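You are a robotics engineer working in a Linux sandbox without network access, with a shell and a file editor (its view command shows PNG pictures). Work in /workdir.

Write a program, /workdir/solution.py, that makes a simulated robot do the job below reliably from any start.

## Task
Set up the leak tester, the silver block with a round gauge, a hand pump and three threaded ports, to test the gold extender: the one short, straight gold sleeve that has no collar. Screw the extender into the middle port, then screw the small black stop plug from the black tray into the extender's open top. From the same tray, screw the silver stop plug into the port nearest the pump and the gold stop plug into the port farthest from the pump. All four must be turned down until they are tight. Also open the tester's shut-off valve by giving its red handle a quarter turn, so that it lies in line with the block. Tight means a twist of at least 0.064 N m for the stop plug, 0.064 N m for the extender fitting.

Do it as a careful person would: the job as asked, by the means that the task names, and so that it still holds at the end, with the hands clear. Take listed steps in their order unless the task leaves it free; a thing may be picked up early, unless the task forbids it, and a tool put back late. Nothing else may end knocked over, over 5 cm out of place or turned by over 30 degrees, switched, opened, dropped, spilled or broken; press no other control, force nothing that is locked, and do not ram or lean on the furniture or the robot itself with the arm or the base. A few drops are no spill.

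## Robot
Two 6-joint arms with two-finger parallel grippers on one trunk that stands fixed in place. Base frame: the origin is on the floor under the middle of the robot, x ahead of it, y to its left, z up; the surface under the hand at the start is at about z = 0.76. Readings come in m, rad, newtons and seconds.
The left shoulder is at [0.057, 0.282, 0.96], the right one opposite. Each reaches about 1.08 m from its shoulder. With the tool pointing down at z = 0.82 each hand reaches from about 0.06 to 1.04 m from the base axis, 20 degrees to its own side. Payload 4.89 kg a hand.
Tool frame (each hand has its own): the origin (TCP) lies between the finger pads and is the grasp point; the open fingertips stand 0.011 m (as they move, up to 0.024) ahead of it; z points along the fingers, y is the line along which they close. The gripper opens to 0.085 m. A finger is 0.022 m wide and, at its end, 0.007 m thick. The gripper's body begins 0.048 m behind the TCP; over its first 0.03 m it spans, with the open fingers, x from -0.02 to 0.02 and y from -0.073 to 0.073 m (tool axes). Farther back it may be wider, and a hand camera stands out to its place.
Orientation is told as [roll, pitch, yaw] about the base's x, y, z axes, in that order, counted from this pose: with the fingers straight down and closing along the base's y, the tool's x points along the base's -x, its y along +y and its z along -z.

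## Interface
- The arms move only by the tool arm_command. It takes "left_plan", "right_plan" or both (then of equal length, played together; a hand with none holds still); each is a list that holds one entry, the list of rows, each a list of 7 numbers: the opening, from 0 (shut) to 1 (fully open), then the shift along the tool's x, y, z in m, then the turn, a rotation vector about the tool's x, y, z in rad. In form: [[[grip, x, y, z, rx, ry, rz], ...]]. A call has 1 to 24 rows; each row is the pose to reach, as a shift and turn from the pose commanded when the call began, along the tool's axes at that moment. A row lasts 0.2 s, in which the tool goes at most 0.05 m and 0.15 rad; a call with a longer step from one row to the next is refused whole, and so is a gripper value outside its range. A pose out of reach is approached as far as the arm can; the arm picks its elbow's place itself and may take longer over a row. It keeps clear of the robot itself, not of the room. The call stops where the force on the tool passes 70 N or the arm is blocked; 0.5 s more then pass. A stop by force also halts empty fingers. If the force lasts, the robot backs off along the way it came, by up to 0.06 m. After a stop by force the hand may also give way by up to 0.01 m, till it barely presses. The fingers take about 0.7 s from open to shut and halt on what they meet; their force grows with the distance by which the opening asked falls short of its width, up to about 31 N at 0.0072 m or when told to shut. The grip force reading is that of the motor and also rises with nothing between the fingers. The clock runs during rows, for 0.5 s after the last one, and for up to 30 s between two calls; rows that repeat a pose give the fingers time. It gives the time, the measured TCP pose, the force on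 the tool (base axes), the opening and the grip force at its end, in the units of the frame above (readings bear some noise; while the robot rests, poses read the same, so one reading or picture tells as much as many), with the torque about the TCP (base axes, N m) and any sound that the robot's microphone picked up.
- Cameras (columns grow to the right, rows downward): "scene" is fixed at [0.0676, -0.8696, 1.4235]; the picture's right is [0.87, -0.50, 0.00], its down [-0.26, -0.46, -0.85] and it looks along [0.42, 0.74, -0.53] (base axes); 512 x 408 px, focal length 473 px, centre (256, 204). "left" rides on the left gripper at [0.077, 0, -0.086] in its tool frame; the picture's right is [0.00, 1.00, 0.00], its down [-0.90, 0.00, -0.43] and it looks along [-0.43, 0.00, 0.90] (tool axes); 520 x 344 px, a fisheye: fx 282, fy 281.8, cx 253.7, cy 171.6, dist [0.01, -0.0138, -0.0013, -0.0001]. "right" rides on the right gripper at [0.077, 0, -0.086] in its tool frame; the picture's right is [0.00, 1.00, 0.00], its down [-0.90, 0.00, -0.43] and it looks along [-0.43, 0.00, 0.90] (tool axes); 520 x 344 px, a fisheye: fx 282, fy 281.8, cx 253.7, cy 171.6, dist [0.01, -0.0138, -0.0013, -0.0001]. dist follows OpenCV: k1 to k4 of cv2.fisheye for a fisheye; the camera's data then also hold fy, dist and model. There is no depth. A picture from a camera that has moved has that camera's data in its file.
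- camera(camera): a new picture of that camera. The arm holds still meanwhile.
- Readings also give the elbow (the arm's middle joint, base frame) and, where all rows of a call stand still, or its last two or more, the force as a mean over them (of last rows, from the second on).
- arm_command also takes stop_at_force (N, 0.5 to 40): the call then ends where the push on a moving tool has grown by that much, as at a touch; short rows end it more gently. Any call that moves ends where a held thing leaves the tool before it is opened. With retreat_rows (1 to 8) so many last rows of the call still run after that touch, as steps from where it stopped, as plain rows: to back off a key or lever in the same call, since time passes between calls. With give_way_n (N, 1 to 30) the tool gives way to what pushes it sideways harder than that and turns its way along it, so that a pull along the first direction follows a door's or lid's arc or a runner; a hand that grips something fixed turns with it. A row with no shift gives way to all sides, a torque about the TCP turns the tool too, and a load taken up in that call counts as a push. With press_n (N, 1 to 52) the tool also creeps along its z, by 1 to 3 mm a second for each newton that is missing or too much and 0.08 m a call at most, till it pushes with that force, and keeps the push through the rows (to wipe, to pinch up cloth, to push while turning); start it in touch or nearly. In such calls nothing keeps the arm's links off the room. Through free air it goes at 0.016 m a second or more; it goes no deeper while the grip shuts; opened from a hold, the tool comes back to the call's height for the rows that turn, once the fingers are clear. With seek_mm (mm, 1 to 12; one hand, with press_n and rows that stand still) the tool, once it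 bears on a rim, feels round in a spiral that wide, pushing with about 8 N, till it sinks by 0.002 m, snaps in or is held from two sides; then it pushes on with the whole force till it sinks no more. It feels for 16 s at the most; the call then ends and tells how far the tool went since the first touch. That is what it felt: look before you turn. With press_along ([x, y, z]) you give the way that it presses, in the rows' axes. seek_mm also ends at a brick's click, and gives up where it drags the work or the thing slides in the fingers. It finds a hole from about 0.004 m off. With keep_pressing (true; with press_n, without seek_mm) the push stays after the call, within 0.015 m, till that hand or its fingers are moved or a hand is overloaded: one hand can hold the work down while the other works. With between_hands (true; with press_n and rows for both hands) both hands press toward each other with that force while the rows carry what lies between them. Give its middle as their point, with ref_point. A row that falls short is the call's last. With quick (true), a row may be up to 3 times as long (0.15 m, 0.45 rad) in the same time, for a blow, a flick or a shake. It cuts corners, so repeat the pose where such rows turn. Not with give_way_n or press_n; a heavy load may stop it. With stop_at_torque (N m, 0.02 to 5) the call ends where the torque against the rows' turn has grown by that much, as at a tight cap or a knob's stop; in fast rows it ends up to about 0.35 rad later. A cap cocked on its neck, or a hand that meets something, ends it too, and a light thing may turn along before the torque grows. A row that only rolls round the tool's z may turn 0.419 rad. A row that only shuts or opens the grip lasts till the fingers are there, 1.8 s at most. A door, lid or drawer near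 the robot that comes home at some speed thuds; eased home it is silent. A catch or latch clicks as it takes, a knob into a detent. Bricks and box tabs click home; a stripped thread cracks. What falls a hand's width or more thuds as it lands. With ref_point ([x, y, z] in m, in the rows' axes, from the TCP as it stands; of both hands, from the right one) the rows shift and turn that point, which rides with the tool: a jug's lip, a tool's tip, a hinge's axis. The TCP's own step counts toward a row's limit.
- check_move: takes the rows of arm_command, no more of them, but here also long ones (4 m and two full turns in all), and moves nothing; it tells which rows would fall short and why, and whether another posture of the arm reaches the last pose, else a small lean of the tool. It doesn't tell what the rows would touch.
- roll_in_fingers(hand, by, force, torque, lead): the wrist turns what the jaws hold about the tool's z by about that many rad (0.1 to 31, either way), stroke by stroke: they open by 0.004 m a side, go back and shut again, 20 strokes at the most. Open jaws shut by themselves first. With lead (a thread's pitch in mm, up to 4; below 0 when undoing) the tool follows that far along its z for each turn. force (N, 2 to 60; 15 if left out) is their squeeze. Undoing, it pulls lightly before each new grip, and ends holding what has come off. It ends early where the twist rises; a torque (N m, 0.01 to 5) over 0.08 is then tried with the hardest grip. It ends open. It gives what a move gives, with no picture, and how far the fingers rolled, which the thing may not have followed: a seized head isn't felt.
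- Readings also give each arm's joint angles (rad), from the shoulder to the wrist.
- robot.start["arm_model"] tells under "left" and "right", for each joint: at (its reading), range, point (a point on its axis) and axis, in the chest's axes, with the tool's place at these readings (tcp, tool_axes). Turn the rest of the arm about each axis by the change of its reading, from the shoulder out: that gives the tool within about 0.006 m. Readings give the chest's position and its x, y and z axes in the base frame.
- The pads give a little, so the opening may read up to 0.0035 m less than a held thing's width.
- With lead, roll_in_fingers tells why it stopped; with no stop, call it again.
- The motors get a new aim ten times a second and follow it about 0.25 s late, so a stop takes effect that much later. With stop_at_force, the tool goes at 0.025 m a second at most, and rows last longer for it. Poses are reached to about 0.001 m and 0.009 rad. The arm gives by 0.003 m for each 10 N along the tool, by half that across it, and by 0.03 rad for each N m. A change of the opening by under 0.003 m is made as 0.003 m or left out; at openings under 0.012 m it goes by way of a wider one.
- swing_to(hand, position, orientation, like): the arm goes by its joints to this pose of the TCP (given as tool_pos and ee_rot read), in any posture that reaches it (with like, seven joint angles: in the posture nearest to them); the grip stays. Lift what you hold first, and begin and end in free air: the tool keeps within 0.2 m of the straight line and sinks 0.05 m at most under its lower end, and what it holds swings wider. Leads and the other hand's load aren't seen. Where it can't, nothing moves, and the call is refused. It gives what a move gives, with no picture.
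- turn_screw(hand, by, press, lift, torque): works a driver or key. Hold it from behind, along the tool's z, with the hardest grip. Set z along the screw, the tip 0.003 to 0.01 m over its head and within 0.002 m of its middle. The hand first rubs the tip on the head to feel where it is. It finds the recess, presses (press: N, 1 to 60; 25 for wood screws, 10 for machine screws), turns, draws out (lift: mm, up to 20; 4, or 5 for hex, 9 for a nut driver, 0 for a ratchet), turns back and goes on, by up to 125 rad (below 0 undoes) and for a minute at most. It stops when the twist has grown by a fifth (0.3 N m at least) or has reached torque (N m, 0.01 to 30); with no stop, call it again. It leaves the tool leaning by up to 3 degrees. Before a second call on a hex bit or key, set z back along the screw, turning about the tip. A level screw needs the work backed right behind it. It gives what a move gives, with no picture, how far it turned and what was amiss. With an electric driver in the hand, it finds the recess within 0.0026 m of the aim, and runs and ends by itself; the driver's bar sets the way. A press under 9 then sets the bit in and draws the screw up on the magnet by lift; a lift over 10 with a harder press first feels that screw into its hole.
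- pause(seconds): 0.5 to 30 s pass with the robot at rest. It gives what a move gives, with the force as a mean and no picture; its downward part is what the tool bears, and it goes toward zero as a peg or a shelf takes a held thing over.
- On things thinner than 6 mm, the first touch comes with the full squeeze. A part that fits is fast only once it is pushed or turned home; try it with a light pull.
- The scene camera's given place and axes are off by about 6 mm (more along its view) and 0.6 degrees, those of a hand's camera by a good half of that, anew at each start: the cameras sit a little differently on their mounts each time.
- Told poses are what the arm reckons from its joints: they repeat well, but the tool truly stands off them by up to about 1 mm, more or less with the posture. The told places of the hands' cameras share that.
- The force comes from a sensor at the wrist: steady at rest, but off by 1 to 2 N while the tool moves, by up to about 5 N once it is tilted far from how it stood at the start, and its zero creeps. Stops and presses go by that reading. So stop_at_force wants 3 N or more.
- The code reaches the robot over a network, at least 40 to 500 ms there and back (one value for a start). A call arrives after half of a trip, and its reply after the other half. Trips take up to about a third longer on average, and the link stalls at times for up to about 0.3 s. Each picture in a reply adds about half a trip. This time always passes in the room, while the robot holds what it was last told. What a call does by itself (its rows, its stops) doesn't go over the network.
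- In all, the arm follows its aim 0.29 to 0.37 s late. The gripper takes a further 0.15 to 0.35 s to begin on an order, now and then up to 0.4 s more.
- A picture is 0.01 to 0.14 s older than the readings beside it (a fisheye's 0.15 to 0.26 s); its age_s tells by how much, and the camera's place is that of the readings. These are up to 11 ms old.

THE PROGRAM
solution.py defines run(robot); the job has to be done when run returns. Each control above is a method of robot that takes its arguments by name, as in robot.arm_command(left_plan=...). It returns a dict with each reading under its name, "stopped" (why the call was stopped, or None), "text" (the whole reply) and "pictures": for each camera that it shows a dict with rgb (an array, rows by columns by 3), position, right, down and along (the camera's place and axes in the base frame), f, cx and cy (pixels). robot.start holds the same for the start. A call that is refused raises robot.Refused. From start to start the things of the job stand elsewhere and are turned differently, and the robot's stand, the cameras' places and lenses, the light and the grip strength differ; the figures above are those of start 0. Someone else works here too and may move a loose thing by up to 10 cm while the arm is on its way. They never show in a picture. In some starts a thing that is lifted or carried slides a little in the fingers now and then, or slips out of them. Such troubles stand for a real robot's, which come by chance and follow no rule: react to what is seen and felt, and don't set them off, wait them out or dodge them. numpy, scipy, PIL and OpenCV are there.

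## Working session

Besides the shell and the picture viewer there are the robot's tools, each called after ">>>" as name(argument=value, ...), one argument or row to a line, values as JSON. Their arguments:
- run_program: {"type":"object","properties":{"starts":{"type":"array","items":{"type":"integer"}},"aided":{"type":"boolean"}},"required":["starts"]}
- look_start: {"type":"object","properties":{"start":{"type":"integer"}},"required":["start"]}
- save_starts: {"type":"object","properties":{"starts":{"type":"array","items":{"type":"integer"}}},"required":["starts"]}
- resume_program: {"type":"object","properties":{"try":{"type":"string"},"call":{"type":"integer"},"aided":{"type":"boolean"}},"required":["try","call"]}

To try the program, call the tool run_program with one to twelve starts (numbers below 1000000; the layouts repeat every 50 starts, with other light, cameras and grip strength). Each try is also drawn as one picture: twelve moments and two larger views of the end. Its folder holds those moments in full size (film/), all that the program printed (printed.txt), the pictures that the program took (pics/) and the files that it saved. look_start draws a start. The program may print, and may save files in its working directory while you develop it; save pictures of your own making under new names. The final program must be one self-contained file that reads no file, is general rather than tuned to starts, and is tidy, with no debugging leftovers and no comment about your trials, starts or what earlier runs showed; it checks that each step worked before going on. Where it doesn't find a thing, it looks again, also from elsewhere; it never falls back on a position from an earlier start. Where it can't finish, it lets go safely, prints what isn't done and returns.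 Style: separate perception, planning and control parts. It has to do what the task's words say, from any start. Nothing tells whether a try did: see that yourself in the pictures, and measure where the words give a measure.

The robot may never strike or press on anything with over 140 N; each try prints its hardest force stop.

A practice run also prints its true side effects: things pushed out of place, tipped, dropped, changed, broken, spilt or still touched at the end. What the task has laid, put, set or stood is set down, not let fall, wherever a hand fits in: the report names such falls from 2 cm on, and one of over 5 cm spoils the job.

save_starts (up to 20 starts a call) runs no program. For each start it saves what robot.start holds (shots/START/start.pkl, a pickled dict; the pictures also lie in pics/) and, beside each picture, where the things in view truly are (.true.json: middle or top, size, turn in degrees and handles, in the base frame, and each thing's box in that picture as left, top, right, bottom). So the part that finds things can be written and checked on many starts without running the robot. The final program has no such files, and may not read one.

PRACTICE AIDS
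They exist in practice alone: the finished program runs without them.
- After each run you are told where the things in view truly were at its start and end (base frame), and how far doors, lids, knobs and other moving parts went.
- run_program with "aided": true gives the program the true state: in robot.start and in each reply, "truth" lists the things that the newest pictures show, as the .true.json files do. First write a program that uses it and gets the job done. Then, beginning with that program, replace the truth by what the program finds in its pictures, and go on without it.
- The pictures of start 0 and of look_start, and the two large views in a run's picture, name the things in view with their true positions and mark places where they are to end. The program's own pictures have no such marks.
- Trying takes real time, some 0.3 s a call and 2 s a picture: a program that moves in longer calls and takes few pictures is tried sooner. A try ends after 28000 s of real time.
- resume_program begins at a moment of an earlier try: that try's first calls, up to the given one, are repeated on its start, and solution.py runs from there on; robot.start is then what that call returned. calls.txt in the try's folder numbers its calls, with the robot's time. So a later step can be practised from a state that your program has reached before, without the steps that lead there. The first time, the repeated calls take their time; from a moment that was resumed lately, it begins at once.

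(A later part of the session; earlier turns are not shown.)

```bash
cd /workdir && wc -l dev/sol.py && sed -n 1,420p dev/sol.py
```

```text
1481 dev/sol.py
"""Sets up the leak tester: screws in the extender and three stop plugs, then opens the valve.

The file has five parts: the shapes of the things, perception, planning, control and the job.
Lengths are in metres and angles in radians, in the robot's base frame unless said otherwise.
"""
from collections import namedtuple
from dataclasses import dataclass, replace

import cv2
import numpy as np
from scipy.optimize import least_squares
from scipy.spatial.transform import Rotation


class Trouble(Exception):
    """A step did not work."""


class Slip(Trouble):
    """A part has left the fingers near a place."""

    def __init__(self, part, place):
        super().__init__(f"the {part.name} slipped out of the fingers")
        self.part, self.place = part, place


# ======================================================================================
# Shapes
# ======================================================================================

UP = np.array([0.0, 0.0, 1.0])
TABLE = 0.76


@dataclass(frozen=True)
class Part:
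    """A threaded part. Its place is the middle of its top."""
    name: str
    colour: str
    height: float
    bore: float  # the radius of the hole in its top
    hold: float  # the fingertips take it this far below its top


EXTENDER = Part("gold extender", "gold", 0.020, 0.0055, 0.010)
BLACK_PLUG, SILVER_PLUG, GOLD_PLUG = (Part(f"{colour} stop plug", colour, 0.011, 0.0028, 0.0075)
                                      for colour in ("black", "silver", "gold"))
PART_RADIUS, THREAD_RADIUS = 0.0088, 0.006
THREAD_LENGTH = 0.005
THREAD_TURN = 6 * np.pi

# The tester's frame lies in the middle port, with x toward the gauge and y toward the pump.
PLATE_TOP, BACK_TOP, BLOCK_TOP, PORT_TOP = TABLE + np.array([0.006, 0.024, 0.032, 0.041])
FAR_PORT, MIDDLE_PORT, PUMP_PORT = PORTS = (-0.046, 0.0, 0.046)
PLATE_MIDDLE, PLATE_HALF = np.array([0.019, 0.040]), np.array([0.055, 0.123])
BLOCK_HALF = np.array([0.02, 0.07])
EXTENDER_TOP = PORT_TOP + EXTENDER.height - THREAD_LENGTH
TALL_THINGS = ((0.0, 0.0, 0.009), (0.044, 0.0, 0.027), (0.038, 0.118, 0.019))  # x, y, radius
PUMP = (0.038, 0.118, TABLE + 0.05)
VALVE = np.array([0.038, 0.080, TABLE + 0.054])

TRAY_HALF = np.array([0.038, 0.064])
TRAY_WALL = 0.0025
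TRAY_FLOOR, TRAY_RIM = TABLE + 0.004, TABLE + 0.014

FINGER_HALF_WIDTH, FINGER_THICKNESS = 0.011, 0.0075
FULL_OPENING = 0.085
FINGERTIP = 0.0235  # ahead of the TCP while the fingers are nearly shut


def turned(yaw):
    return np.array([[np.cos(yaw), -np.sin(yaw)], [np.sin(yaw), np.cos(yaw)]])


def apart(a, b):
    """The level distance between points."""
    return np.linalg.norm(np.asarray(a)[..., :2] - np.asarray(b)[..., :2], axis=-1)


def outline(half, z, count):
    """Points along the four sides of a level rectangle."""
    steps = np.linspace(-0.85, 0.85, count)
    return ([(s * half[0], t * half[1], z) for s in (-1, 1) for t in steps]
            + [(t * half[0], s * half[1], z) for s in (-1, 1) for t in steps])


def circle(centre, radius, count):
    angles = np.arange(count) * 2 * np.pi / count
    return centre + radius * np.stack([np.cos(angles), np.sin(angles), 0 * angles], -1)


@dataclass
class Frame:
    """Where a thing stands on the table and how it is turned."""
    xy: np.ndarray
    yaw: float

    def at(self, x, y, z):
        return np.array([*(self.xy + turned(self.yaw) @ (x, y)), z])

    def local(self, points):
        return (np.asarray(points)[..., :2] - self.xy) @ turned(self.yaw)

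    def covers(self, points, half, middle=0.0):
        return (np.abs(self.local(points) - middle) < half).all(-1)


@dataclass
class Pose:
    """How a loose part rests on a floor: its top is tilted toward a heading."""
    part: Part
    xy: np.ndarray
    floor: float
    tilt: float
    heading: float

    @property
    def axis(self):
        return np.append(np.sin(self.tilt) * turned(self.heading)[:, 0], np.cos(self.tilt))

    @property
    def middle(self):
        half = self.part.height / 2
        rims = ((PART_RADIUS, half), (PART_RADIUS, THREAD_LENGTH - half), (THREAD_RADIUS, -half))
        height = max(r * np.sin(self.tilt) - s * np.cos(self.tilt) for r, s in rims)
        return np.append(self.xy, self.floor + height)

    @property
    def head(self):
        """The middle of its wide portion."""
        return self.middle + self.axis * THREAD_LENGTH / 2

    @property
    def top(self):
        return self.middle + self.axis * self.part.height / 2

    @property
    def on_its_side(self):
        return np.sin(self.tilt) > 0.1


# ======================================================================================
# Perception
# ======================================================================================

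class View:
    """A picture from a hand's fisheye camera, with the geometry to measure in it."""

    def __init__(self, picture, tcp, tool, opening, mount):
        self.rgb = np.asarray(picture["rgb"], np.float32)
        u, _, vt = np.linalg.svd(np.stack([picture[k] for k in ("right", "down", "along")], 1))
        self.told_axes, self.told_eye = u @ vt, np.array(picture["position"], float)
        self.focal = np.array([picture["f"], picture["fy"]])
        self.middle = np.array([picture["cx"], picture["cy"]])
        self.bend = np.array([*picture["dist"][::-1], 1.0])
        self.tcp = np.array(tcp)
        self.remount(mount)
        self.clear = self._past_the_gripper(tool, opening)

    def remount(self, mount):
        """Corrects the told camera pose by a shift and a turn along the camera's axes."""
        self.mount = mount
        self.eye = self.told_eye + self.told_axes @ mount[:3]
        self.axes = self.told_axes @ Rotation.from_rotvec(mount[3:]).as_matrix()

    def project(self, points):
        c = (np.asarray(points) - self.eye) @ self.axes
        side = np.hypot(c[..., 0], c[..., 1]) + 1e-12
        angle = np.arctan2(side, c[..., 2])
        scale = angle * np.polyval(self.bend, angle ** 2) / side
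        return c[..., :2] * scale[..., None] * self.focal + self.middle

    def on_plane(self, pixels, z):
        m = (np.asarray(pixels, float) - self.middle) / self.focal
        angle = bent = np.linalg.norm(m, axis=-1, keepdims=True) + 1e-12
        for _ in range(5):
            angle = bent / np.polyval(self.bend, angle ** 2)
        ray = np.concatenate([m * np.sin(angle) / bent, np.cos(angle)], -1) @ self.axes.T
        return self.eye + ray * (z - self.eye[2]) / ray[..., 2:]

    def sample(self, points, image=None):
        """What the picture shows at a 2D array of points, and which of them are in view."""
        pixels = self.project(points).astype(np.float32)
        values = cv2.remap(self.rgb if image is None else image, pixels, None, cv2.INTER_LINEAR,
                           borderMode=cv2.BORDER_REPLICATE)
        return values, cv2.remap(self.clear, pixels, None, cv2.INTER_LINEAR) == 255

    def _past_the_gripper(self, tool, opening):
        """The mask of the pixels that the gripper does not cover."""
        pad = opening / 2 - 0.004
        tip = np.interp(opening, (0.04, FULL_OPENING), (FINGERTIP, 0.011)) + 0.003
        finger = ((pad, tip), (pad + 0.016, tip), (pad, -0.025), (pad + 0.024, -0.025))
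        links = ((pad, -0.02), (pad + 0.04, -0.02), (0.008, -0.07), (0.075, -0.07))
        body = ((0.0, -0.052), (0.06, -0.052), (0.0, -0.08), (0.06, -0.08))
        mask = np.full(self.rgb.shape[:2], 255, np.uint8)
        for half, corners in ((0.014, finger), (0.02, links), (0.02, body)):
            for side in (-1, 1):
                box = np.array([(x, side * y, z) for x in (-half, half) for y, z in corners])
                pixels = self.project(self.tcp + box @ tool.T).astype(np.int32)
                cv2.fillConvexPoly(mask, cv2.convexHull(pixels), 0)
        return mask


class Grid:
    """A level lattice of points; rows run along x and columns along y."""

    def __init__(self, centre, half, step):
        cells = np.round(np.broadcast_to(half, 2) / step).astype(int)
        self.xy = centre[:2] + step * (np.stack(np.indices(2 * cells + 1), -1) - cells)

    def at(self, z):
        return np.dstack([self.xy, np.full(self.xy.shape[:2], z)])

    def peaks(self, score, least, span):
        """The local maxima of a score over the lattice as (score, xy), best first."""
        score = score.astype(np.float32)
        tops = (score > least) & (score == cv2.dilate(score, np.ones((span, span))))
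        return sorted(zip(score[tops], self.xy[tops]), key=lambda peak: -peak[0])


def blur(image, sigma):
    return cv2.GaussianBlur(np.asarray(image, np.float32), (0, 0), sigma)


def slope(image):
    return np.hypot(*np.gradient(image))


def lightness(rgb):
    return np.log(rgb.mean(-1) + 10)


def redness(rgb):
    return np.log((rgb[..., 0] + 6) / (rgb[..., 1:].mean(-1) + 6))


def goldness(rgb):
    return np.log((rgb[..., 1] + 8) / (rgb[..., 2] + 8))


def yellow(rgb):
    """High on gold and near zero on both grey and wood."""
    return rgb @ np.float32([-0.5, 1.5, -1])


# --- The camera's seat on the hand ----------------------------------------------------

MOUNT_SPREAD = np.array([0.004, 0.004, 0.008, 0.006, 0.006, 0.006])


def wood_grain(view, grid):
    rgb, seen = view.sample(grid.at(TABLE))
    grain = blur(lightness(rgb), 1.3) - blur(lightness(rgb), 6)
    return grain / (np.sqrt(blur(grain ** 2, 8)) + 0.003) * seen, seen


def match_grain(first, second, reach, patch=18):
    """Pairs of lattice cells that show the same piece of grain in two top views."""
    (a, seen_a), (b, seen_b) = first, second
    wide, both, pairs = patch + reach, seen_a & seen_b, []
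    for i in range(wide, a.shape[0] - wide, patch):
        for j in range(wide, a.shape[1] - wide, patch):
            piece = np.s_[i - patch:i + patch + 1, j - patch:j + patch + 1]
            if not both[piece].all():
                continue
            fit = cv2.matchTemplate(b[i - wide:i + wide + 1, j - wide:j + wide + 1], a[piece],
                                    cv2.TM_CCOEFF_NORMED)
            u, v = np.unravel_index(fit.argmax(), fit.shape)
            if fit[u, v] > 0.35 and min(u, v) > 0 and max(u, v) < 2 * reach:
                cut = np.array([fit[u - 1:u + 2, v], fit[u, v - 1:v + 2]])
                fine = (cut @ (-0.5, 0, 0.5)) / (cut @ (-1, 2, -1) + 1e-9)
                pairs.append([(i, j), fine + (i + u - reach, j + v - reach)])
    return np.reshape(pairs, (-1, 2, 2))


def fit_mount(views, centre):
    """The camera correction with which all views show the table's grain in one place, or None."""
    def misfit(x):
        for view in views:
            view.remount(x * MOUNT_SPREAD)
        return np.concatenate([b.project(a.on_plane(in_a, TABLE)) - in_b
                               for a, b, in_a, in_b in pairs])

    x = np.zeros(6)
    for step, reach, noise in ((0.0012, 20, 2.0), (0.0007, 8, 0.8), (0.0007, 4, 0.5)):
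        grid = Grid(centre, 0.16, step)
        grains, pairs = [wood_grain(view, grid) for view in views], []
        for i, j in zip(*np.triu_indices(len(views), 1)):
            xy = grid.xy[0, 0] + step * match_grain(grains[i], grains[j], reach)
            points = np.insert(xy, 2, TABLE, axis=-1)
            a, b = views[i], views[j]
            pairs.append((a, b, a.project(points[:, 0]), b.project(points[:, 1])))
        for scale in noise * np.array([4, 2, 1, 1, 1]):
            weight = 1 / (scale + (misfit(x) ** 2).sum(1, keepdims=True) / (4 * scale))
            x = least_squares(lambda x: np.append(weight * misfit(x), 3 * x), x, method="lm",
                              max_nfev=20).x
        agree = np.linalg.norm(misfit(x), axis=1) < 1.0
    return x * MOUNT_SPREAD if agree.sum() > max(60, 0.4 * len(agree)) else None


# --- Outlines: the tester and the tray ------------------------------------------------

def match_stencils(view, stencils, centre, half, step, yaws):
    """The best (score, Frame) for a list of stencils (image, high points, low points, floor).

    A stencil scores by how clearly its image is higher at its high points than at its low ones.
    """
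    size = max(np.hypot(*p[:2]) for _, high, low, _ in stencils for p in high + low)
    margin = int(size / step) + 2
    grid = Grid(centre, np.add(half, margin * step), step)
    rows, columns = np.subtract(grid.xy.shape[:2], 2 * margin)
    layers = {}
    for k, (image, high, low, _) in enumerate(stencils):
        for z in {p[2] for p in high + low}:
            value, seen = view.sample(grid.at(z), image.astype(np.float32))
            layers[k, z] = np.stack([seen, value * seen, value ** 2 * seen]).astype(np.float32)

    def moments(k, points, yaw):
        cells = np.round(np.array(points)[:, :2] @ turned(yaw).T / step).astype(int) + margin
        count, total, squares = sum(layers[k, p[2]][:, i:i + rows, j:j + columns]
                                    for p, (i, j) in zip(points, cells))
        mean = total / (count + 1e-6)
        return count > 0.7 * len(points), mean, np.abs(squares / (count + 1e-6) - mean ** 2)

    best = (0.0, Frame(centre[:2], 0.0))
    for yaw in yaws:
        score = 1.0
        for k, (_, high, low, floor) in enumerate(stencils):
            (seen1, mean1, var1), (seen0, mean0, var0) = moments(k, high, yaw), moments(k, low, yaw)
            score *= (seen1 & seen0) * np.maximum(mean1 - mean0, 0) / (np.sqrt(var1 + var0) + floor)
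        i, j = np.unravel_index(score.argmax(), score.shape)
        if score[i, j] > best[0]:
            best = (score[i, j], Frame(grid.xy[i + margin, j + margin], yaw))
    return best[0] ** (1 / len(stencils)), best[1]


def spot_tester(view):
    """The rough Frame of a bright block on a dark grey plate, or None."""
    block = ([(x, y, BLOCK_TOP) for x in (-0.012, 0, 0.012) for y in (-0.063, -0.023, 0.023, 0.063)]
             + [(x, y, BACK_TOP) for x in (0.024, 0.048) for y in (0.045, 0.06, 0.097)])
    plate = ([(-0.029, y, PLATE_TOP) for y in np.arange(-0.065, 0.15, 0.021)]
             + [(0.002, y, PLATE_TOP) for y in (0.09, 0.12, 0.15)] + [(0.03, 0.154, PLATE_TOP)])
    beside = [(x, -0.082, BLOCK_TOP) for x in (-0.01, 0.01)]
    wood = [(-0.048, y, TABLE) for y in np.arange(-0.065, 0.15, 0.03)]
    rgb = blur(view.rgb, 1.0)
    stencils = [(lightness(rgb), block, plate + beside, 0.1), (redness(rgb), wood, plate + block, 0.05)]
    score, tester = match_stencils(view, stencils, view.tcp + (0.08, 0, 0), (0.28, 0.32), 0.004,
                                   np.radians(np.arange(-180, 180, 5)))
    return tester if score > 1.8 else None


def shows_pump(view, tester):
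    """Whether the blue barrel of the pump stands at the expected end of the tester."""
    rgb, seen = view.sample(Grid(tester.at(*PUMP), 0.012, 0.002).at(PUMP[2]))
    return np.mean(seen & (redness(rgb) < -0.25)) > 0.15


def unlike_tray(view):
    """An image that is low on dark grey and high on wood and on bright things."""
    rgb = blur(view.rgb, 1.0)
    light, red = lightness(rgb), redness(rgb)
    return np.minimum(red + np.maximum(0, light - np.median(light) - 0.6),
                      np.percentile(red[view.clear > 0], 60))


def spot_tray(view):
    """The rough Frame of the black tray, or None."""
    z = (TABLE + TRAY_RIM) / 2
    inside = outline(TRAY_HALF - 0.005, z, 5) + [(0, y, z) for y in (-0.015, 0, 0.015)]
    stencil = (unlike_tray(view), outline(TRAY_HALF + 0.009, z, 5), inside, 0.05)
    score, tray = match_stencils(view, [stencil], view.tcp, (0.2, 0.3), 0.004,
                                 np.radians(np.arange(-90, 90, 6)))
    return tray if score > 1.2 else None


def measure_tray(view, rough):
    outside, inside = ([p for z in (TABLE, TRAY_RIM) for p in outline(TRAY_HALF + gap, z, 15)]
                       for gap in (0.0015, -0.0015))
    return match_stencils(view, [(unlike_tray(view), outside, inside, 1.0)], rough.xy, 0.012, 0.0005,
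                          rough.yaw + np.radians(np.arange(-8, 9)))[1]


# --- Round things: ports, plugs and the extender --------------------------------------

@dataclass(frozen=True)
class RoundLook:
    """How a round thing looks from above."""
    shade: callable  # the grey value in which its rims show best
    rims: tuple  # (radius, weight); the weight is positive where the outside is the brighter
    faint: float  # a slope of the shade, per mm, that counts as half an edge


def shine(rgb):
    return np.sqrt(rgb[..., :2].mean(-1)) / 5


OPEN_PORT = RoundLook(lambda rgb: np.log(rgb[..., 2] + 20), ((0.0058, 1), (0.0103, -0.5)), 0.05)
SLEEVE = RoundLook(shine, ((0.0087, -1), (0.0054, 0.4)), 0.1)
BRIGHT_HEAD = RoundLook(shine, ((0.009, -1), (0.0028, 0.15)), 0.1)
HEX_SOCKET = RoundLook(lightness, ((0.0027, 1),), 0.06)


def ring_kernel(radius, width, step):
    """Weights along a ring, and the same times the two parts of the outward direction."""
    n = int((radius + 3 * width) / step) + 1
    x, y = np.mgrid[-n:n + 1, -n:n + 1] * step
    r = np.hypot(x, y) + 1e-9
    weight = np.exp(-0.5 * ((r - radius) / width) ** 2)
    weight /= weight.sum()
    return weight, weight * x / r, weight * y / r


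def round_things(view, look, centre, half, least):
    """The places of the things with that look around a centre and at its height, best first."""
    step = 0.00025 if half < 0.02 else 0.0005
    grid = Grid(centre, half + 0.013, step)
    rgb, seen = view.sample(grid.at(centre[2]))
    gx, gy = np.gradient(blur(look.shade(rgb), 0.0006 / step), step * 1000)
    size, score = np.hypot(gx, gy) + look.faint, 0
    for radius, weight in look.rims:
```

```bash
cd /workdir && sed -n 420,900p dev/sol.py
```

```text
    for radius, weight in look.rims:
        _, kx, ky = ring_kernel(radius, 0.0004, step)
        score += weight * (cv2.filter2D(gx / size, -1, kx) + cv2.filter2D(gy / size, -1, ky))
    score *= seen & (np.abs(grid.xy - centre[:2]).max(-1) <= half)
    peaks = grid.peaks(score, least * sum(abs(w) for _, w in look.rims), int(0.016 / step))
    return [np.append(xy, centre[2]) for _, xy in peaks]


def zones(view, centre):
    """Colours by sector round a part: in its socket, in its bore, on its rim and beside it."""
    bands = ((0.0006, 0.0016), (0.0039, 0.0044), (0.0065, 0.0072), (0.0105, 0.0115))
    rgb = view.sample(np.array([circle(centre, r, 64) for band in bands for r in band]))[0]
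    return rgb.reshape(4, 2, 16, 4, 3).mean((1, 3))


def measure_tester(view, rough, open_ports, slack):
    """The tester's Frame as its open ports give it, or None if one of them is not seen."""
    found = [round_things(view, OPEN_PORT, rough.at(0, y, PORT_TOP), slack, 0.45) for y in open_ports]
    if not all(found):
        return None
    holes, yaw = np.array([places[0] for places in found]), rough.yaw
    if len(holes) > 1:
        row = holes[-1] - holes[0]
        yaw = np.arctan2(-row[0], row[1])
    origins = holes[:, :2] - np.outer(open_ports, turned(yaw)[:, 1])
    return Frame(origins.mean(0), yaw) if apart(origins, origins.mean(0)).max() < slack / 3 else None


def gold_spots(view):
    """Small gold things that stand by themselves in a view from high up, as (score, xy)."""
    step = 0.001
    grid = Grid(view.tcp + (0.05, 0, 0), (0.24, 0.28), step)
    gold, seen = view.sample(grid.at(TABLE + EXTENDER.height), yellow(view.rgb))
    gold = np.clip(gold, 0, 50)
    on_rim = cv2.filter2D(gold, -1, ring_kernel(0.007, 0.001, step)[0])
    beside = cv2.dilate(blur(gold, 1.5), np.uint8(ring_kernel(0.0145, 0.0006, step)[0] > 0.004))
    return grid.peaks((on_rim - beside) * cv2.erode(np.uint8(seen), np.ones((11, 11))), 4, 25)


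def find_extender(view, near, slack):
    """The place of a gold sleeve with a wide bore and nothing attached to it, or None."""
    for place in round_things(view, SLEEVE, near, slack, 0.6):
        colours = zones(view, place)
        _, bore, rim, beside = lightness(colours)
        if (goldness(colours[:3].mean(1)).max() > 0.3 and np.median(rim) - np.sort(bore)[3] > 0.6
                and np.sort(rim - beside)[1] > 0.5):
            return place
    return None


def find_plugs(view, tray):
    """The places of the stop plugs that stand in the tray, by Part."""
    def in_tray(places):
        return [p for p in places if tray.covers(p, TRAY_HALF - PART_RADIUS)]

    centre, plugs = tray.at(0, 0, TRAY_FLOOR + GOLD_PLUG.height), {}
    spread = np.array([[tray.at(*p) for p in outline(TRAY_HALF * k, TRAY_FLOOR, 9)] for k in (0.3, 0.6)])
    rgb, seen = view.sample(spread)
    if not seen.any():
        return plugs
    floor = np.median(rgb[seen], 0)

    bright = in_tray(round_things(view, BRIGHT_HEAD, centre, TRAY_HALF[1], 0.55))[:2]
    tints = [goldness(zones(view, p)[:3].mean(1)).max() - goldness(floor) for p in bright]
    divide = np.mean(tints) if len(bright) == 2 else 0.19
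    for place, tint in zip(bright, tints):
        plugs[GOLD_PLUG if tint > divide else SILVER_PLUG] = place

    clearest = 1.5
    for place in in_tray(round_things(view, HEX_SOCKET, centre, TRAY_HALF[1], 0.5)):
        socket, inner, outer, _ = lightness(zones(view, place))
        head = (inner + outer) / 2
        contrast = (np.sort(head)[1] - socket.mean()) / (head.std() + 0.04)
        if head.mean() < lightness(floor) - 0.2 and contrast > clearest:
            plugs[BLACK_PLUG], clearest = place, contrast
    return plugs


def pinpoint(view, part, near):
    """The exact place of a part that should stand within a few mm of a point, or None."""
    look = {EXTENDER: SLEEVE, BLACK_PLUG: HEX_SOCKET}.get(part, BRIGHT_HEAD)
    return next(iter(round_things(view, look, near, 0.003, 0.45)), None)


# --- Parts that have gone astray ------------------------------------------------------

def changed_spots(before, after):
    """The pixels at which two views from the same place differ, the clearest first."""
    grid = Grid(after.tcp + (0.03, 0, 0), (0.22, 0.26), 0.001)
    (old, seen_old), (new, seen_new) = (view.sample(grid.at(TABLE)) for view in (before, after))
    old, new = (np.log(blur(rgb, 1.0) + 15) for rgb in (old, new))
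    seen = cv2.erode(np.uint8(seen_old & seen_new), np.ones((5, 5))) > 0
    new -= np.median((new - old)[seen], 0)
    change = np.maximum(new - cv2.dilate(old, np.ones((3, 3))), cv2.erode(old, np.ones((3, 3))) - new)
    share = blur(np.clip((change.max(-1) - 0.05) / 0.2, 0, 1) * seen, 4)
    return [after.project(np.append(xy, TABLE)) for _, xy in grid.peaks(share, 0.6, 21)]


def visible_edges(pose, sight, step):
    """Points, from a part's middle, on its edges as seen from a direction; and the edges' ways."""
    axis, top = pose.axis, pose.part.height / 2
    neck = THREAD_LENGTH - top
    a = np.cross(axis, sight) / np.linalg.norm(np.cross(axis, sight))
    b = np.cross(axis, a)
    barrels = ((PART_RADIUS, neck, top), (THREAD_RADIUS, -top, neck))
    points, ways = [], []
    for radius, level in [(pose.part.bore, top)] + [(r, end) for r, *ends in barrels for end in ends]:
        angles = np.arange(0, 2 * np.pi, step / radius)[:, None]
        points.append(level * axis + radius * (np.cos(angles) * a + np.sin(angles) * b))
        ways.append(np.cos(angles) * b - np.sin(angles) * a)
    for radius, low, high in barrels:
        spine = np.arange(low, high, step)[:, None] * axis
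        points += [spine + radius * a, spine - radius * a]
        ways += [np.broadcast_to(axis, spine.shape)] * 2
    points, ways = np.vstack(points), np.vstack(ways)
    rays = points[:, None] + np.arange(0.0005, 0.02, 0.0005)[:, None] * sight
    level, radius = rays @ axis, np.hypot(rays @ a, rays @ b)
    girth = np.where(level > neck, PART_RADIUS, THREAD_RADIUS)
    hidden = (np.minimum(top - np.abs(level), girth - radius) > 0.0001).any(1)
    return points[~hidden], ways[~hidden]


def edge_field(view, points, step):
    """The edges in a top view, as complex numbers with twice the angle of the way they run."""
    rgb, seen = view.sample(points)
    gx, gy = np.gradient(np.log(blur(rgb, 1.0) + 10), step * 1000, axis=(0, 1))
    doubled = -(gx + 1j * gy) ** 2
    return seen * doubled.mean(-1) / (np.abs(doubled).mean(-1) + 0.06 ** 2)


def edge_kernel(view, pose, step):
    """The edge field that a resting part gives in a top view, and the length of its edges."""
    sight = (view.eye - pose.middle) / np.linalg.norm(view.eye - pose.middle)
    points, ways = ((p - sight * p[:, 2:] / sight[2])[:, :2] for p in visible_edges(pose, sight, step / 2))
    cells, ways = np.round(points / step).astype(int), ways @ (1, 1j) * step / 2
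    reach = np.abs(cells).max()
    kernel = np.zeros((2 * reach + 1,) * 2, complex)
    np.add.at(kernel, tuple(cells.T + reach), ways ** 2 / (np.abs(ways) + 1e-12))
    return kernel, np.abs(ways).sum()


def find_pose(views, part, near, slack):
    """The (score, Pose) in which a part near a point of a floor best explains the edges seen."""
    step, margin, usual_length = 0.0004, 50, 0.1
    grid, found = Grid(near, slack + margin * step, step), []
    inner = np.s_[margin:-margin, margin:-margin]
    for tilt in np.radians((0, 90, 180) if part is EXTENDER else (0, 55, 90, 180)):
        pose = Pose(part, near[:2], near[2], tilt, 0.0)
        fields = [edge_field(view, grid.at(pose.middle[2]), step) for view in views]
        for heading in np.radians(np.arange(0, 360, 10) if pose.on_its_side else [0]):
            pose = replace(pose, heading=heading)
            kernels, lengths = zip(*(edge_kernel(view, pose, step) for view in views))
            match = np.mean([cv2.filter2D(f.real, -1, k.real) + cv2.filter2D(f.imag, -1, k.imag)
                             for f, k in zip(fields, kernels)], 0)[inner]
            found.append((match.max() / np.sqrt(np.mean(lengths) * usual_length),
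                          replace(pose, xy=grid.xy[inner].reshape(-1, 2)[match.argmax()])))
    return max(found, key=lambda entry: entry[0])


def has_its_colour(views, pose):
    rings = np.array([circle(pose.middle, radius, 24) for radius in (0.002, 0.004, 0.006, 0.008)])
    rgb = np.array([view.sample(rings)[0] for view in views])
    bench = np.mean([np.median(lightness(view.rgb)[view.clear > 0]) for view in views])
    bright = np.percentile(lightness(rgb), 80) > bench + 0.25
    tint = np.percentile(yellow(rgb) / (rgb.mean(-1) + 30), 80)
    return {"black": np.median(lightness(rgb)) < bench + 0.2,
            "silver": bright and tint < 0.26,
            "gold": bright and tint > 0.2}[pose.part.colour]


# --- Free room and the valve ----------------------------------------------------------

def things_beside(views, place, size=0.0125):
    """Points round a part of that radius, at its height, at which something else is seen."""
    grid = Grid(place, 0.04, 0.001)
    away, votes = apart(grid.xy, place), []
    for view in views:
        rgb, seen = view.sample(grid.at(place[2]))
        light, red = lightness(blur(rgb, 0.8)), redness(blur(rgb, 1.3))
        wood = (away > size) & (away < size + 0.01)
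        wood_light, wood_red = np.median(light[wood]), np.median(red[wood])
        odd = np.maximum.reduce([(wood_red - red) / (0.3 * wood_red + 0.03),
                                 (light - wood_light) / 0.35, slope(light) / 0.12])
        votes.append(np.clip(odd - 1, 0, 1) * seen)
    taken = np.uint8((np.mean(votes, 0) > 0.6) & (away > size))
    return grid.xy[cv2.morphologyEx(taken, cv2.MORPH_OPEN, np.ones((3, 3))) > 0]


def bare_room(view):
    """Points on the table, and for each the radius of plain, empty surface round it."""
    step = 0.002
    grid = Grid(view.tcp, (0.16, 0.3), step)
    rgb, seen = view.sample(grid.at(TABLE), blur(view.rgb, 1.0))
    plain = (slope(blur(lightness(rgb), 1.0)) < 0.08) & (slope(blur(redness(rgb), 1.5)) < 0.055)
    room = cv2.distanceTransform(np.pad(np.uint8(plain & seen), 1), cv2.DIST_L2, 5)[1:-1, 1:-1]
    return grid.xy.reshape(-1, 2), room.ravel() * step


def handle_angle(view, tester):
    """How far the valve's red handle is from lying in line with the block, or None if unseen."""
    top = tester.at(*VALVE) + 0.002 * UP
    red = redness(view.rgb) - 1.5 * np.maximum(goldness(view.rgb), 0)
    angles = np.radians(np.arange(-45, 135, 2))
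    ways = np.stack([np.sin(angles - tester.yaw), np.cos(angles - tester.yaw), 0 * angles], -1)
    along = np.array([s * r for s in (-1, 1) for r in np.linspace(0.007, 0.014, 8)])
    score = view.sample(top + ways[:, None] * along[:, None], red)[0].mean(1)
    if np.ptp(score) < 0.15:
        return None
    return abs(np.median(angles[score > score.max() - 0.3 * np.ptp(score)]))


# ======================================================================================
# Planning
# ======================================================================================

SURVEY_HEIGHT = TABLE + 0.25  # of the TCP; over everything on the bench
LOOK_HEIGHT = TABLE + 0.115  # of the TCP; over the gauge, but not over the pump
WORK_REACH, SURVEY_REACH = 0.865, 0.82  # from an arm's first axis
BODY_ROOM = 0.3  # a hand that turns or leans keeps this far ahead of the arms' first axes
ELBOW_ROOM = 0.4  # a hand keeps this far from the other arm's first axis
LANE = -0.07  # in the tester's x: low hands pass the tester this far in front of it
PICK_OPENING = 0.024


def pointing_down(yaw, lean=0.0):
    """The tool's axes; with a lean, its fingers point forward as well as down."""
    return Rotation.from_euler("xyz", [0, -lean, yaw]).as_matrix() @ np.diag([-1.0, 1.0, -1.0])


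def within_reach(base, point, reach):
    """The nearest point to the given one that an arm reaches."""
    way = point[:2] - base
    length = np.linalg.norm(way)
    return np.append(base + way * np.clip(length, 0.28, reach) / length, point[2])


def on_tester(tester, point, margin):
    return tester.covers(point, PLATE_HALF + margin, PLATE_MIDDLE)


def in_work_area(tester, point):
    """Whether a low hand can go there, away from the tall things at the back of the bench."""
    x, y = tester.local(point)
    return x < (0.28 if y < -0.16 else 0.03)


def route(tester, start, goal):
    """Level waypoints, at the higher end's height, that keep clear of the gauge and the pump."""
    z = max(start[2], goal[2])
    over_goal = np.append(goal[:2], z)
    if tester is None or z > SURVEY_HEIGHT - 0.02 or apart(start, goal) < 0.02:
        return [over_goal]
    ends = tester.local([start, goal])
    offsets = ends[:, 1] - PLATE_MIDDLE[1]
    if abs(offsets.sum()) - abs(np.diff(offsets)[0]) > 2 * (PLATE_HALF[1] + 0.05):
        return [over_goal]  # both ends lie off the same end of the tester
    return [tester.at(LANE, y, z) for x, y in ends if x > LANE] + [over_goal]


def finger_room(place, yaw, obstacles, opening=PICK_OPENING):
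    """The gap between the fingers, opened round a part, and the nearest obstacle point."""
    if len(obstacles) == 0:
        return np.inf
    local = np.abs(Frame(place[:2], yaw).local(obstacles))
    local[:, 1] = np.abs(local[:, 1] - (opening + FINGER_THICKNESS) / 2)
    beyond = local - (FINGER_HALF_WIDTH, FINGER_THICKNESS / 2)
    return (np.linalg.norm(np.maximum(beyond, 0), axis=1) + np.minimum(beyond.max(1), 0)).min()


def plan_grasp(place, obstacles, failed=()):
    """The (yaw, gap) that leaves the fingers most room, away from yaws that have failed."""
    yaws = np.radians(np.arange(-90, 91, 3))
    gaps = np.array([min(finger_room(place, yaw, obstacles), 0.008) for yaw in yaws])
    merit = gaps - 0.0005 * np.abs(yaws)
    for yaw in failed:
        merit -= 0.01 * (np.abs(np.sin(yaws - yaw)) < 0.3)
    return yaws[merit.argmax()], gaps[merit.argmax()]


def plan_stray_grasp(tester, pose, obstacles, failed):
    """The (point, yaw, opening) at which to take a stray part from above, best across its axis."""
    opening = PICK_OPENING + 0.004 * (pose.part is EXTENDER and pose.on_its_side)

    def merit(choice):
        point, yaw = choice
        hand, askew = Frame(point[:2], yaw), pose.on_its_side * (yaw - pose.heading)
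        clashes = sum(hand.covers(tester.at(x, y, 0), (0.018 + r, 0.06 + r)) for x, y, r in TALL_THINGS)
        clashes += sum(abs(np.sin(yaw - other)) < 0.3 for other in failed)
        return (min(finger_room(point, yaw, obstacles, opening), 0.003) - 0.01 * clashes
                - 0.002 * (abs(np.sin(askew)) + abs(np.sin(2 * askew)))
                - 0.1 * apart(point, pose.xy) - 0.0002 * abs(yaw))

    choices = [(Frame(pose.xy, yaw).at(aside, 0, pose.floor), yaw)
               for yaw in np.radians(np.arange(-90, 91, 5)) for aside in np.linspace(-0.006, 0.006, 5)]
    return (*max(choices, key=merit), opening)


def resting_places(tester, tray, socket, view, pixel):
    """The points of the surfaces on which a small thing seen at a pixel may rest."""
    surfaces = [(tester, PLATE_HALF, PLATE_MIDDLE, PLATE_TOP), (tester, BLOCK_HALF, 0.0, BLOCK_TOP),
                (Frame(socket[:2], 0.0), 0.003, 0.0, socket[2])]
    if tray:
        surfaces.append((tray, TRAY_HALF, 0.0, TRAY_FLOOR))

    def foot(z):
        return np.append(view.on_plane(pixel, z + 0.009)[:2], z)

    places = [foot(z) for frame, half, middle, z in surfaces if frame.covers(foot(z), half + 0.005, middle)]
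    if not any(frame.covers(foot(TABLE), half - 0.005, middle) for frame, half, middle, _ in surfaces):
        places.append(foot(TABLE))
    return [place for place in places if in_work_area(tester, place)]


def fixed_obstacles(tester, tray, floor):
    """Points on the edges of the tester and the tray that stand higher than a floor."""
    points = [tester.at(*np.add(p, (*PLATE_MIDDLE, 0))) for p in outline(PLATE_HALF, PLATE_TOP, 100)]
    points += [tester.at(*p) for p in outline(BLOCK_HALF, BLOCK_TOP, 60)]
    points += [p for y in PORTS for p in circle(tester.at(0, y, PORT_TOP), 0.0105, 24)]
    if tray:
        points += [tray.at(*p) for wall in (0, TRAY_WALL) for p in outline(TRAY_HALF - wall, TRAY_RIM, 60)]
    return np.reshape([p[:2] for p in points if p[2] > floor + 0.001], (-1, 2))


def tray_obstacles(tray, plugs, but):
    """Points on the tray's walls and on all the plugs but one."""
    points = [tray.at(*p) for p in outline(TRAY_HALF - TRAY_WALL, TRAY_RIM, 60)]
    for part, place in plugs.items():
        if part is not but:
            points += [*circle(place, PART_RADIUS, 36), *circle(place, PART_RADIUS / 2, 12)]
    return np.array(points)[:, :2]


def free_place_in_tray(tray, plugs, part):
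    """Where in the tray a plug has most room round it."""
    obstacles = tray_obstacles(tray, plugs, part)
    places = [tray.at(x, y, plugs[part][2])
              for x in np.arange(-0.01, 0.011, 0.002) for y in np.arange(-0.04, 0.041, 0.002)]
    return max(places, key=lambda place: apart(obstacles, place).min())


def choose_spot(points, room, wanted_room, wish, bases):
    """A bare spot near a wished point where the arms with the given bases can work, or None."""
    merit = np.minimum(room, wanted_room) - 0.1 * apart(points, wish)
    usable = room > wanted_room / 2
    for base in bases:
        usable &= (points[:, 0] > base[0] + BODY_ROOM) & (apart(points, base) < SURVEY_REACH - 0.04)
    return np.append(points[usable][merit[usable].argmax()], TABLE) if usable.any() else None


def valve_sweep(tester, overshoot):
    """Where the edge of the shut fingertips goes to push the handle's near end round."""
    lever, half_blade = 0.012, 0.0035
    path = [(-0.03, 0.018), (-lever, 0.018)]
    for angle in np.radians(np.arange(0, 91, 10)):
        x, y = turned(angle) @ (-lever, half_blade)
        path.append((x, y + FINGER_THICKNESS * np.cos(angle)))
    path.append((overshoot - half_blade, -lever))
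    return [tester.at(*(VALVE + (x, y, 0))) for x, y in path]


# ======================================================================================
# Control
# ======================================================================================

MAX_ROWS, ROW_TURN, ROW_ROLL = 24, 0.14, 0.4
TOUCH = 4.0  # N
GIVE_ALONG, GIVE_ACROSS = 0.0003, 0.00015  # m per N
STROKE = 0.8  # what the fingers can turn beside the gauge
LOOSE_OPENING, LIGHT_GRIP = 0.021, 0.0125
TIGHT = 0.125  # N m; about twice what is asked, as the reading is noisy


class Arm:
    """One arm. It keeps track of the commanded pose, which the robot's rows count from."""

    def __init__(self, robot, side):
        self.robot, self.side, self.reply = robot, side, robot.start
        first_axis = np.array(robot.start["arm_model"][side]["point"][0])
        self.base = (robot.start["chest position"] + first_axis @ robot.start["chest axes"])[:2]
        self.place, self.axes = self.measured_pose()
        self.opening = FULL_OPENING
        self.mount = None  # the camera's correction, once it is calibrated
        self.load = None  # the Part that is being carried

    def reading(self, name):
        return np.array(self.reply[f"{self.side}_{name}"], float)

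    def measured_pose(self):
        turn = Rotation.from_euler("xyz", self.reading("ee_rot")).as_matrix()
        return self.reading("tool_pos"), turn @ pointing_down(0)

    def grips_part(self):
        return 0.0145 < self.reading("width") < 0.0195

    def grips_something(self):
        return 0.008 < self.reading("width") < 0.023

    def feel(self):
        """The force on the resting tool and the twist on it about the vertical."""
        self.reply = self.robot.pause(seconds=0.5)
        return self.reading("force"), self.reading("wrist_torque")[2]

    def look(self):
        picture = self.robot.camera(camera=self.side)["pictures"][self.side]
        mount = np.zeros(6) if self.mount is None else self.mount
        return View(picture, self.place, self.axes, float(self.reading("width")), mount)

    def play(self, poses, **options):
        """Runs (place, axes, opening) poses as rows; gives why the robot stopped early, or None."""
        for first in range(0, len(poses), MAX_ROWS):
            batch = poses[first:first + MAX_ROWS]
            rows = [np.hstack([opening / FULL_OPENING, (place - self.place) @ self.axes,
                               Rotation.from_matrix(self.axes.T @ axes).as_rotvec()]).tolist()
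                    for place, axes, opening in batch]
            way = [self.place] + [pose[0] for pose in batch]
            self.reply = self.robot.arm_command(**{f"{self.side}_plan": [rows]}, **options)
            self.place, self.axes, self.opening = batch[-1]
            place, axes = self.measured_pose()
            if self.reply["stopped"]:
                if "stop_at_force" in options:
                    way = np.linspace(way[:-1], way[1:], 30).reshape(-1, 3)
                    self.place = way[np.linalg.norm(way - place, axis=1).argmin()]
                else:
                    self.place, self.axes = place, axes
                return self.reply["stopped"]
            if "press_n" in options:
                self.place = np.append(self.place[:2], place[2] - GIVE_ALONG * self.reading("force")[2])
        return None

    def has_arrived(self):
        """Whether the tool is where it was sent; also works off the reckoning's drift."""
        place, axes = self.measured_pose()
        shift, turn = place - self.place, Rotation.from_matrix(axes @ self.axes.T).as_rotvec()
        placed, aligned = np.linalg.norm(shift) < 0.0025, np.linalg.norm(turn) < 0.04
        self.place = self.place + (0.15 if placed else 1.0) * shift
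        self.axes = Rotation.from_rotvec((0.15 if aligned else 1.0) * turn).as_matrix() @ self.axes
        return placed and aligned

    def line(self, start, goal, step, opening):
        """Evenly spaced poses from one (place, axes) to another."""
        shift = goal[0] - start[0]
        turn = Rotation.from_matrix(start[1].T @ goal[1]).as_rotvec()
        count = int(np.ceil(max(np.linalg.norm(shift) / step, np.linalg.norm(turn) / ROW_TURN) - 1e-6))
        return [(start[0] + shift * k / count,
                 start[1] @ Rotation.from_rotvec(turn * k / count).as_matrix(), opening)
                for k in range(1, count + 1)]

    def path(self, places, axes, opening, step):
        """Poses through the places, with a rest at the end; the tool turns on the first leg."""
        opening = self.opening if opening is None else opening
        stations = [(self.place, self.axes)] + [(place, axes) for place in places]
        poses = [p for a, b in zip(stations, stations[1:]) for p in self.line(a, b, step, opening)]
        return poses + [(places[-1], axes, opening)] * 2

    def move(self, *places, axes=None, opening=None, step=0.04):
        """Moves through free air."""
        axes = self.axes if axes is None else axes
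        for way in (places, places[-1:]):
            stopped = self.play(self.path(way, axes, opening, step))
            self.check_load()
            if stopped:
                raise Trouble(f"the {self.side} arm was stopped: {stopped}")
            if self.has_arrived():
                return
        raise Trouble(f"the {self.side} arm fell short of a pose")

    def check_load(self):
        if self.load and self.reply["stopped"]:
            self.feel()
        if self.load and not self.grips_something():
            part, self.load = self.load, None
            raise Slip(part, self.place)

    def nudge(self, place):
        """Commands a place close by, which a fixed thing in the fingers may keep the tool from."""
        self.play([(place, self.axes, self.opening)] * 3)

    def is_held_down(self):
        """Pulls up lightly; tells whether what the fingers grip keeps the tool from rising."""
        z = self.reading("tool_pos")[2]
        self.nudge(np.append(self.place[:2], z + 0.0028))
```

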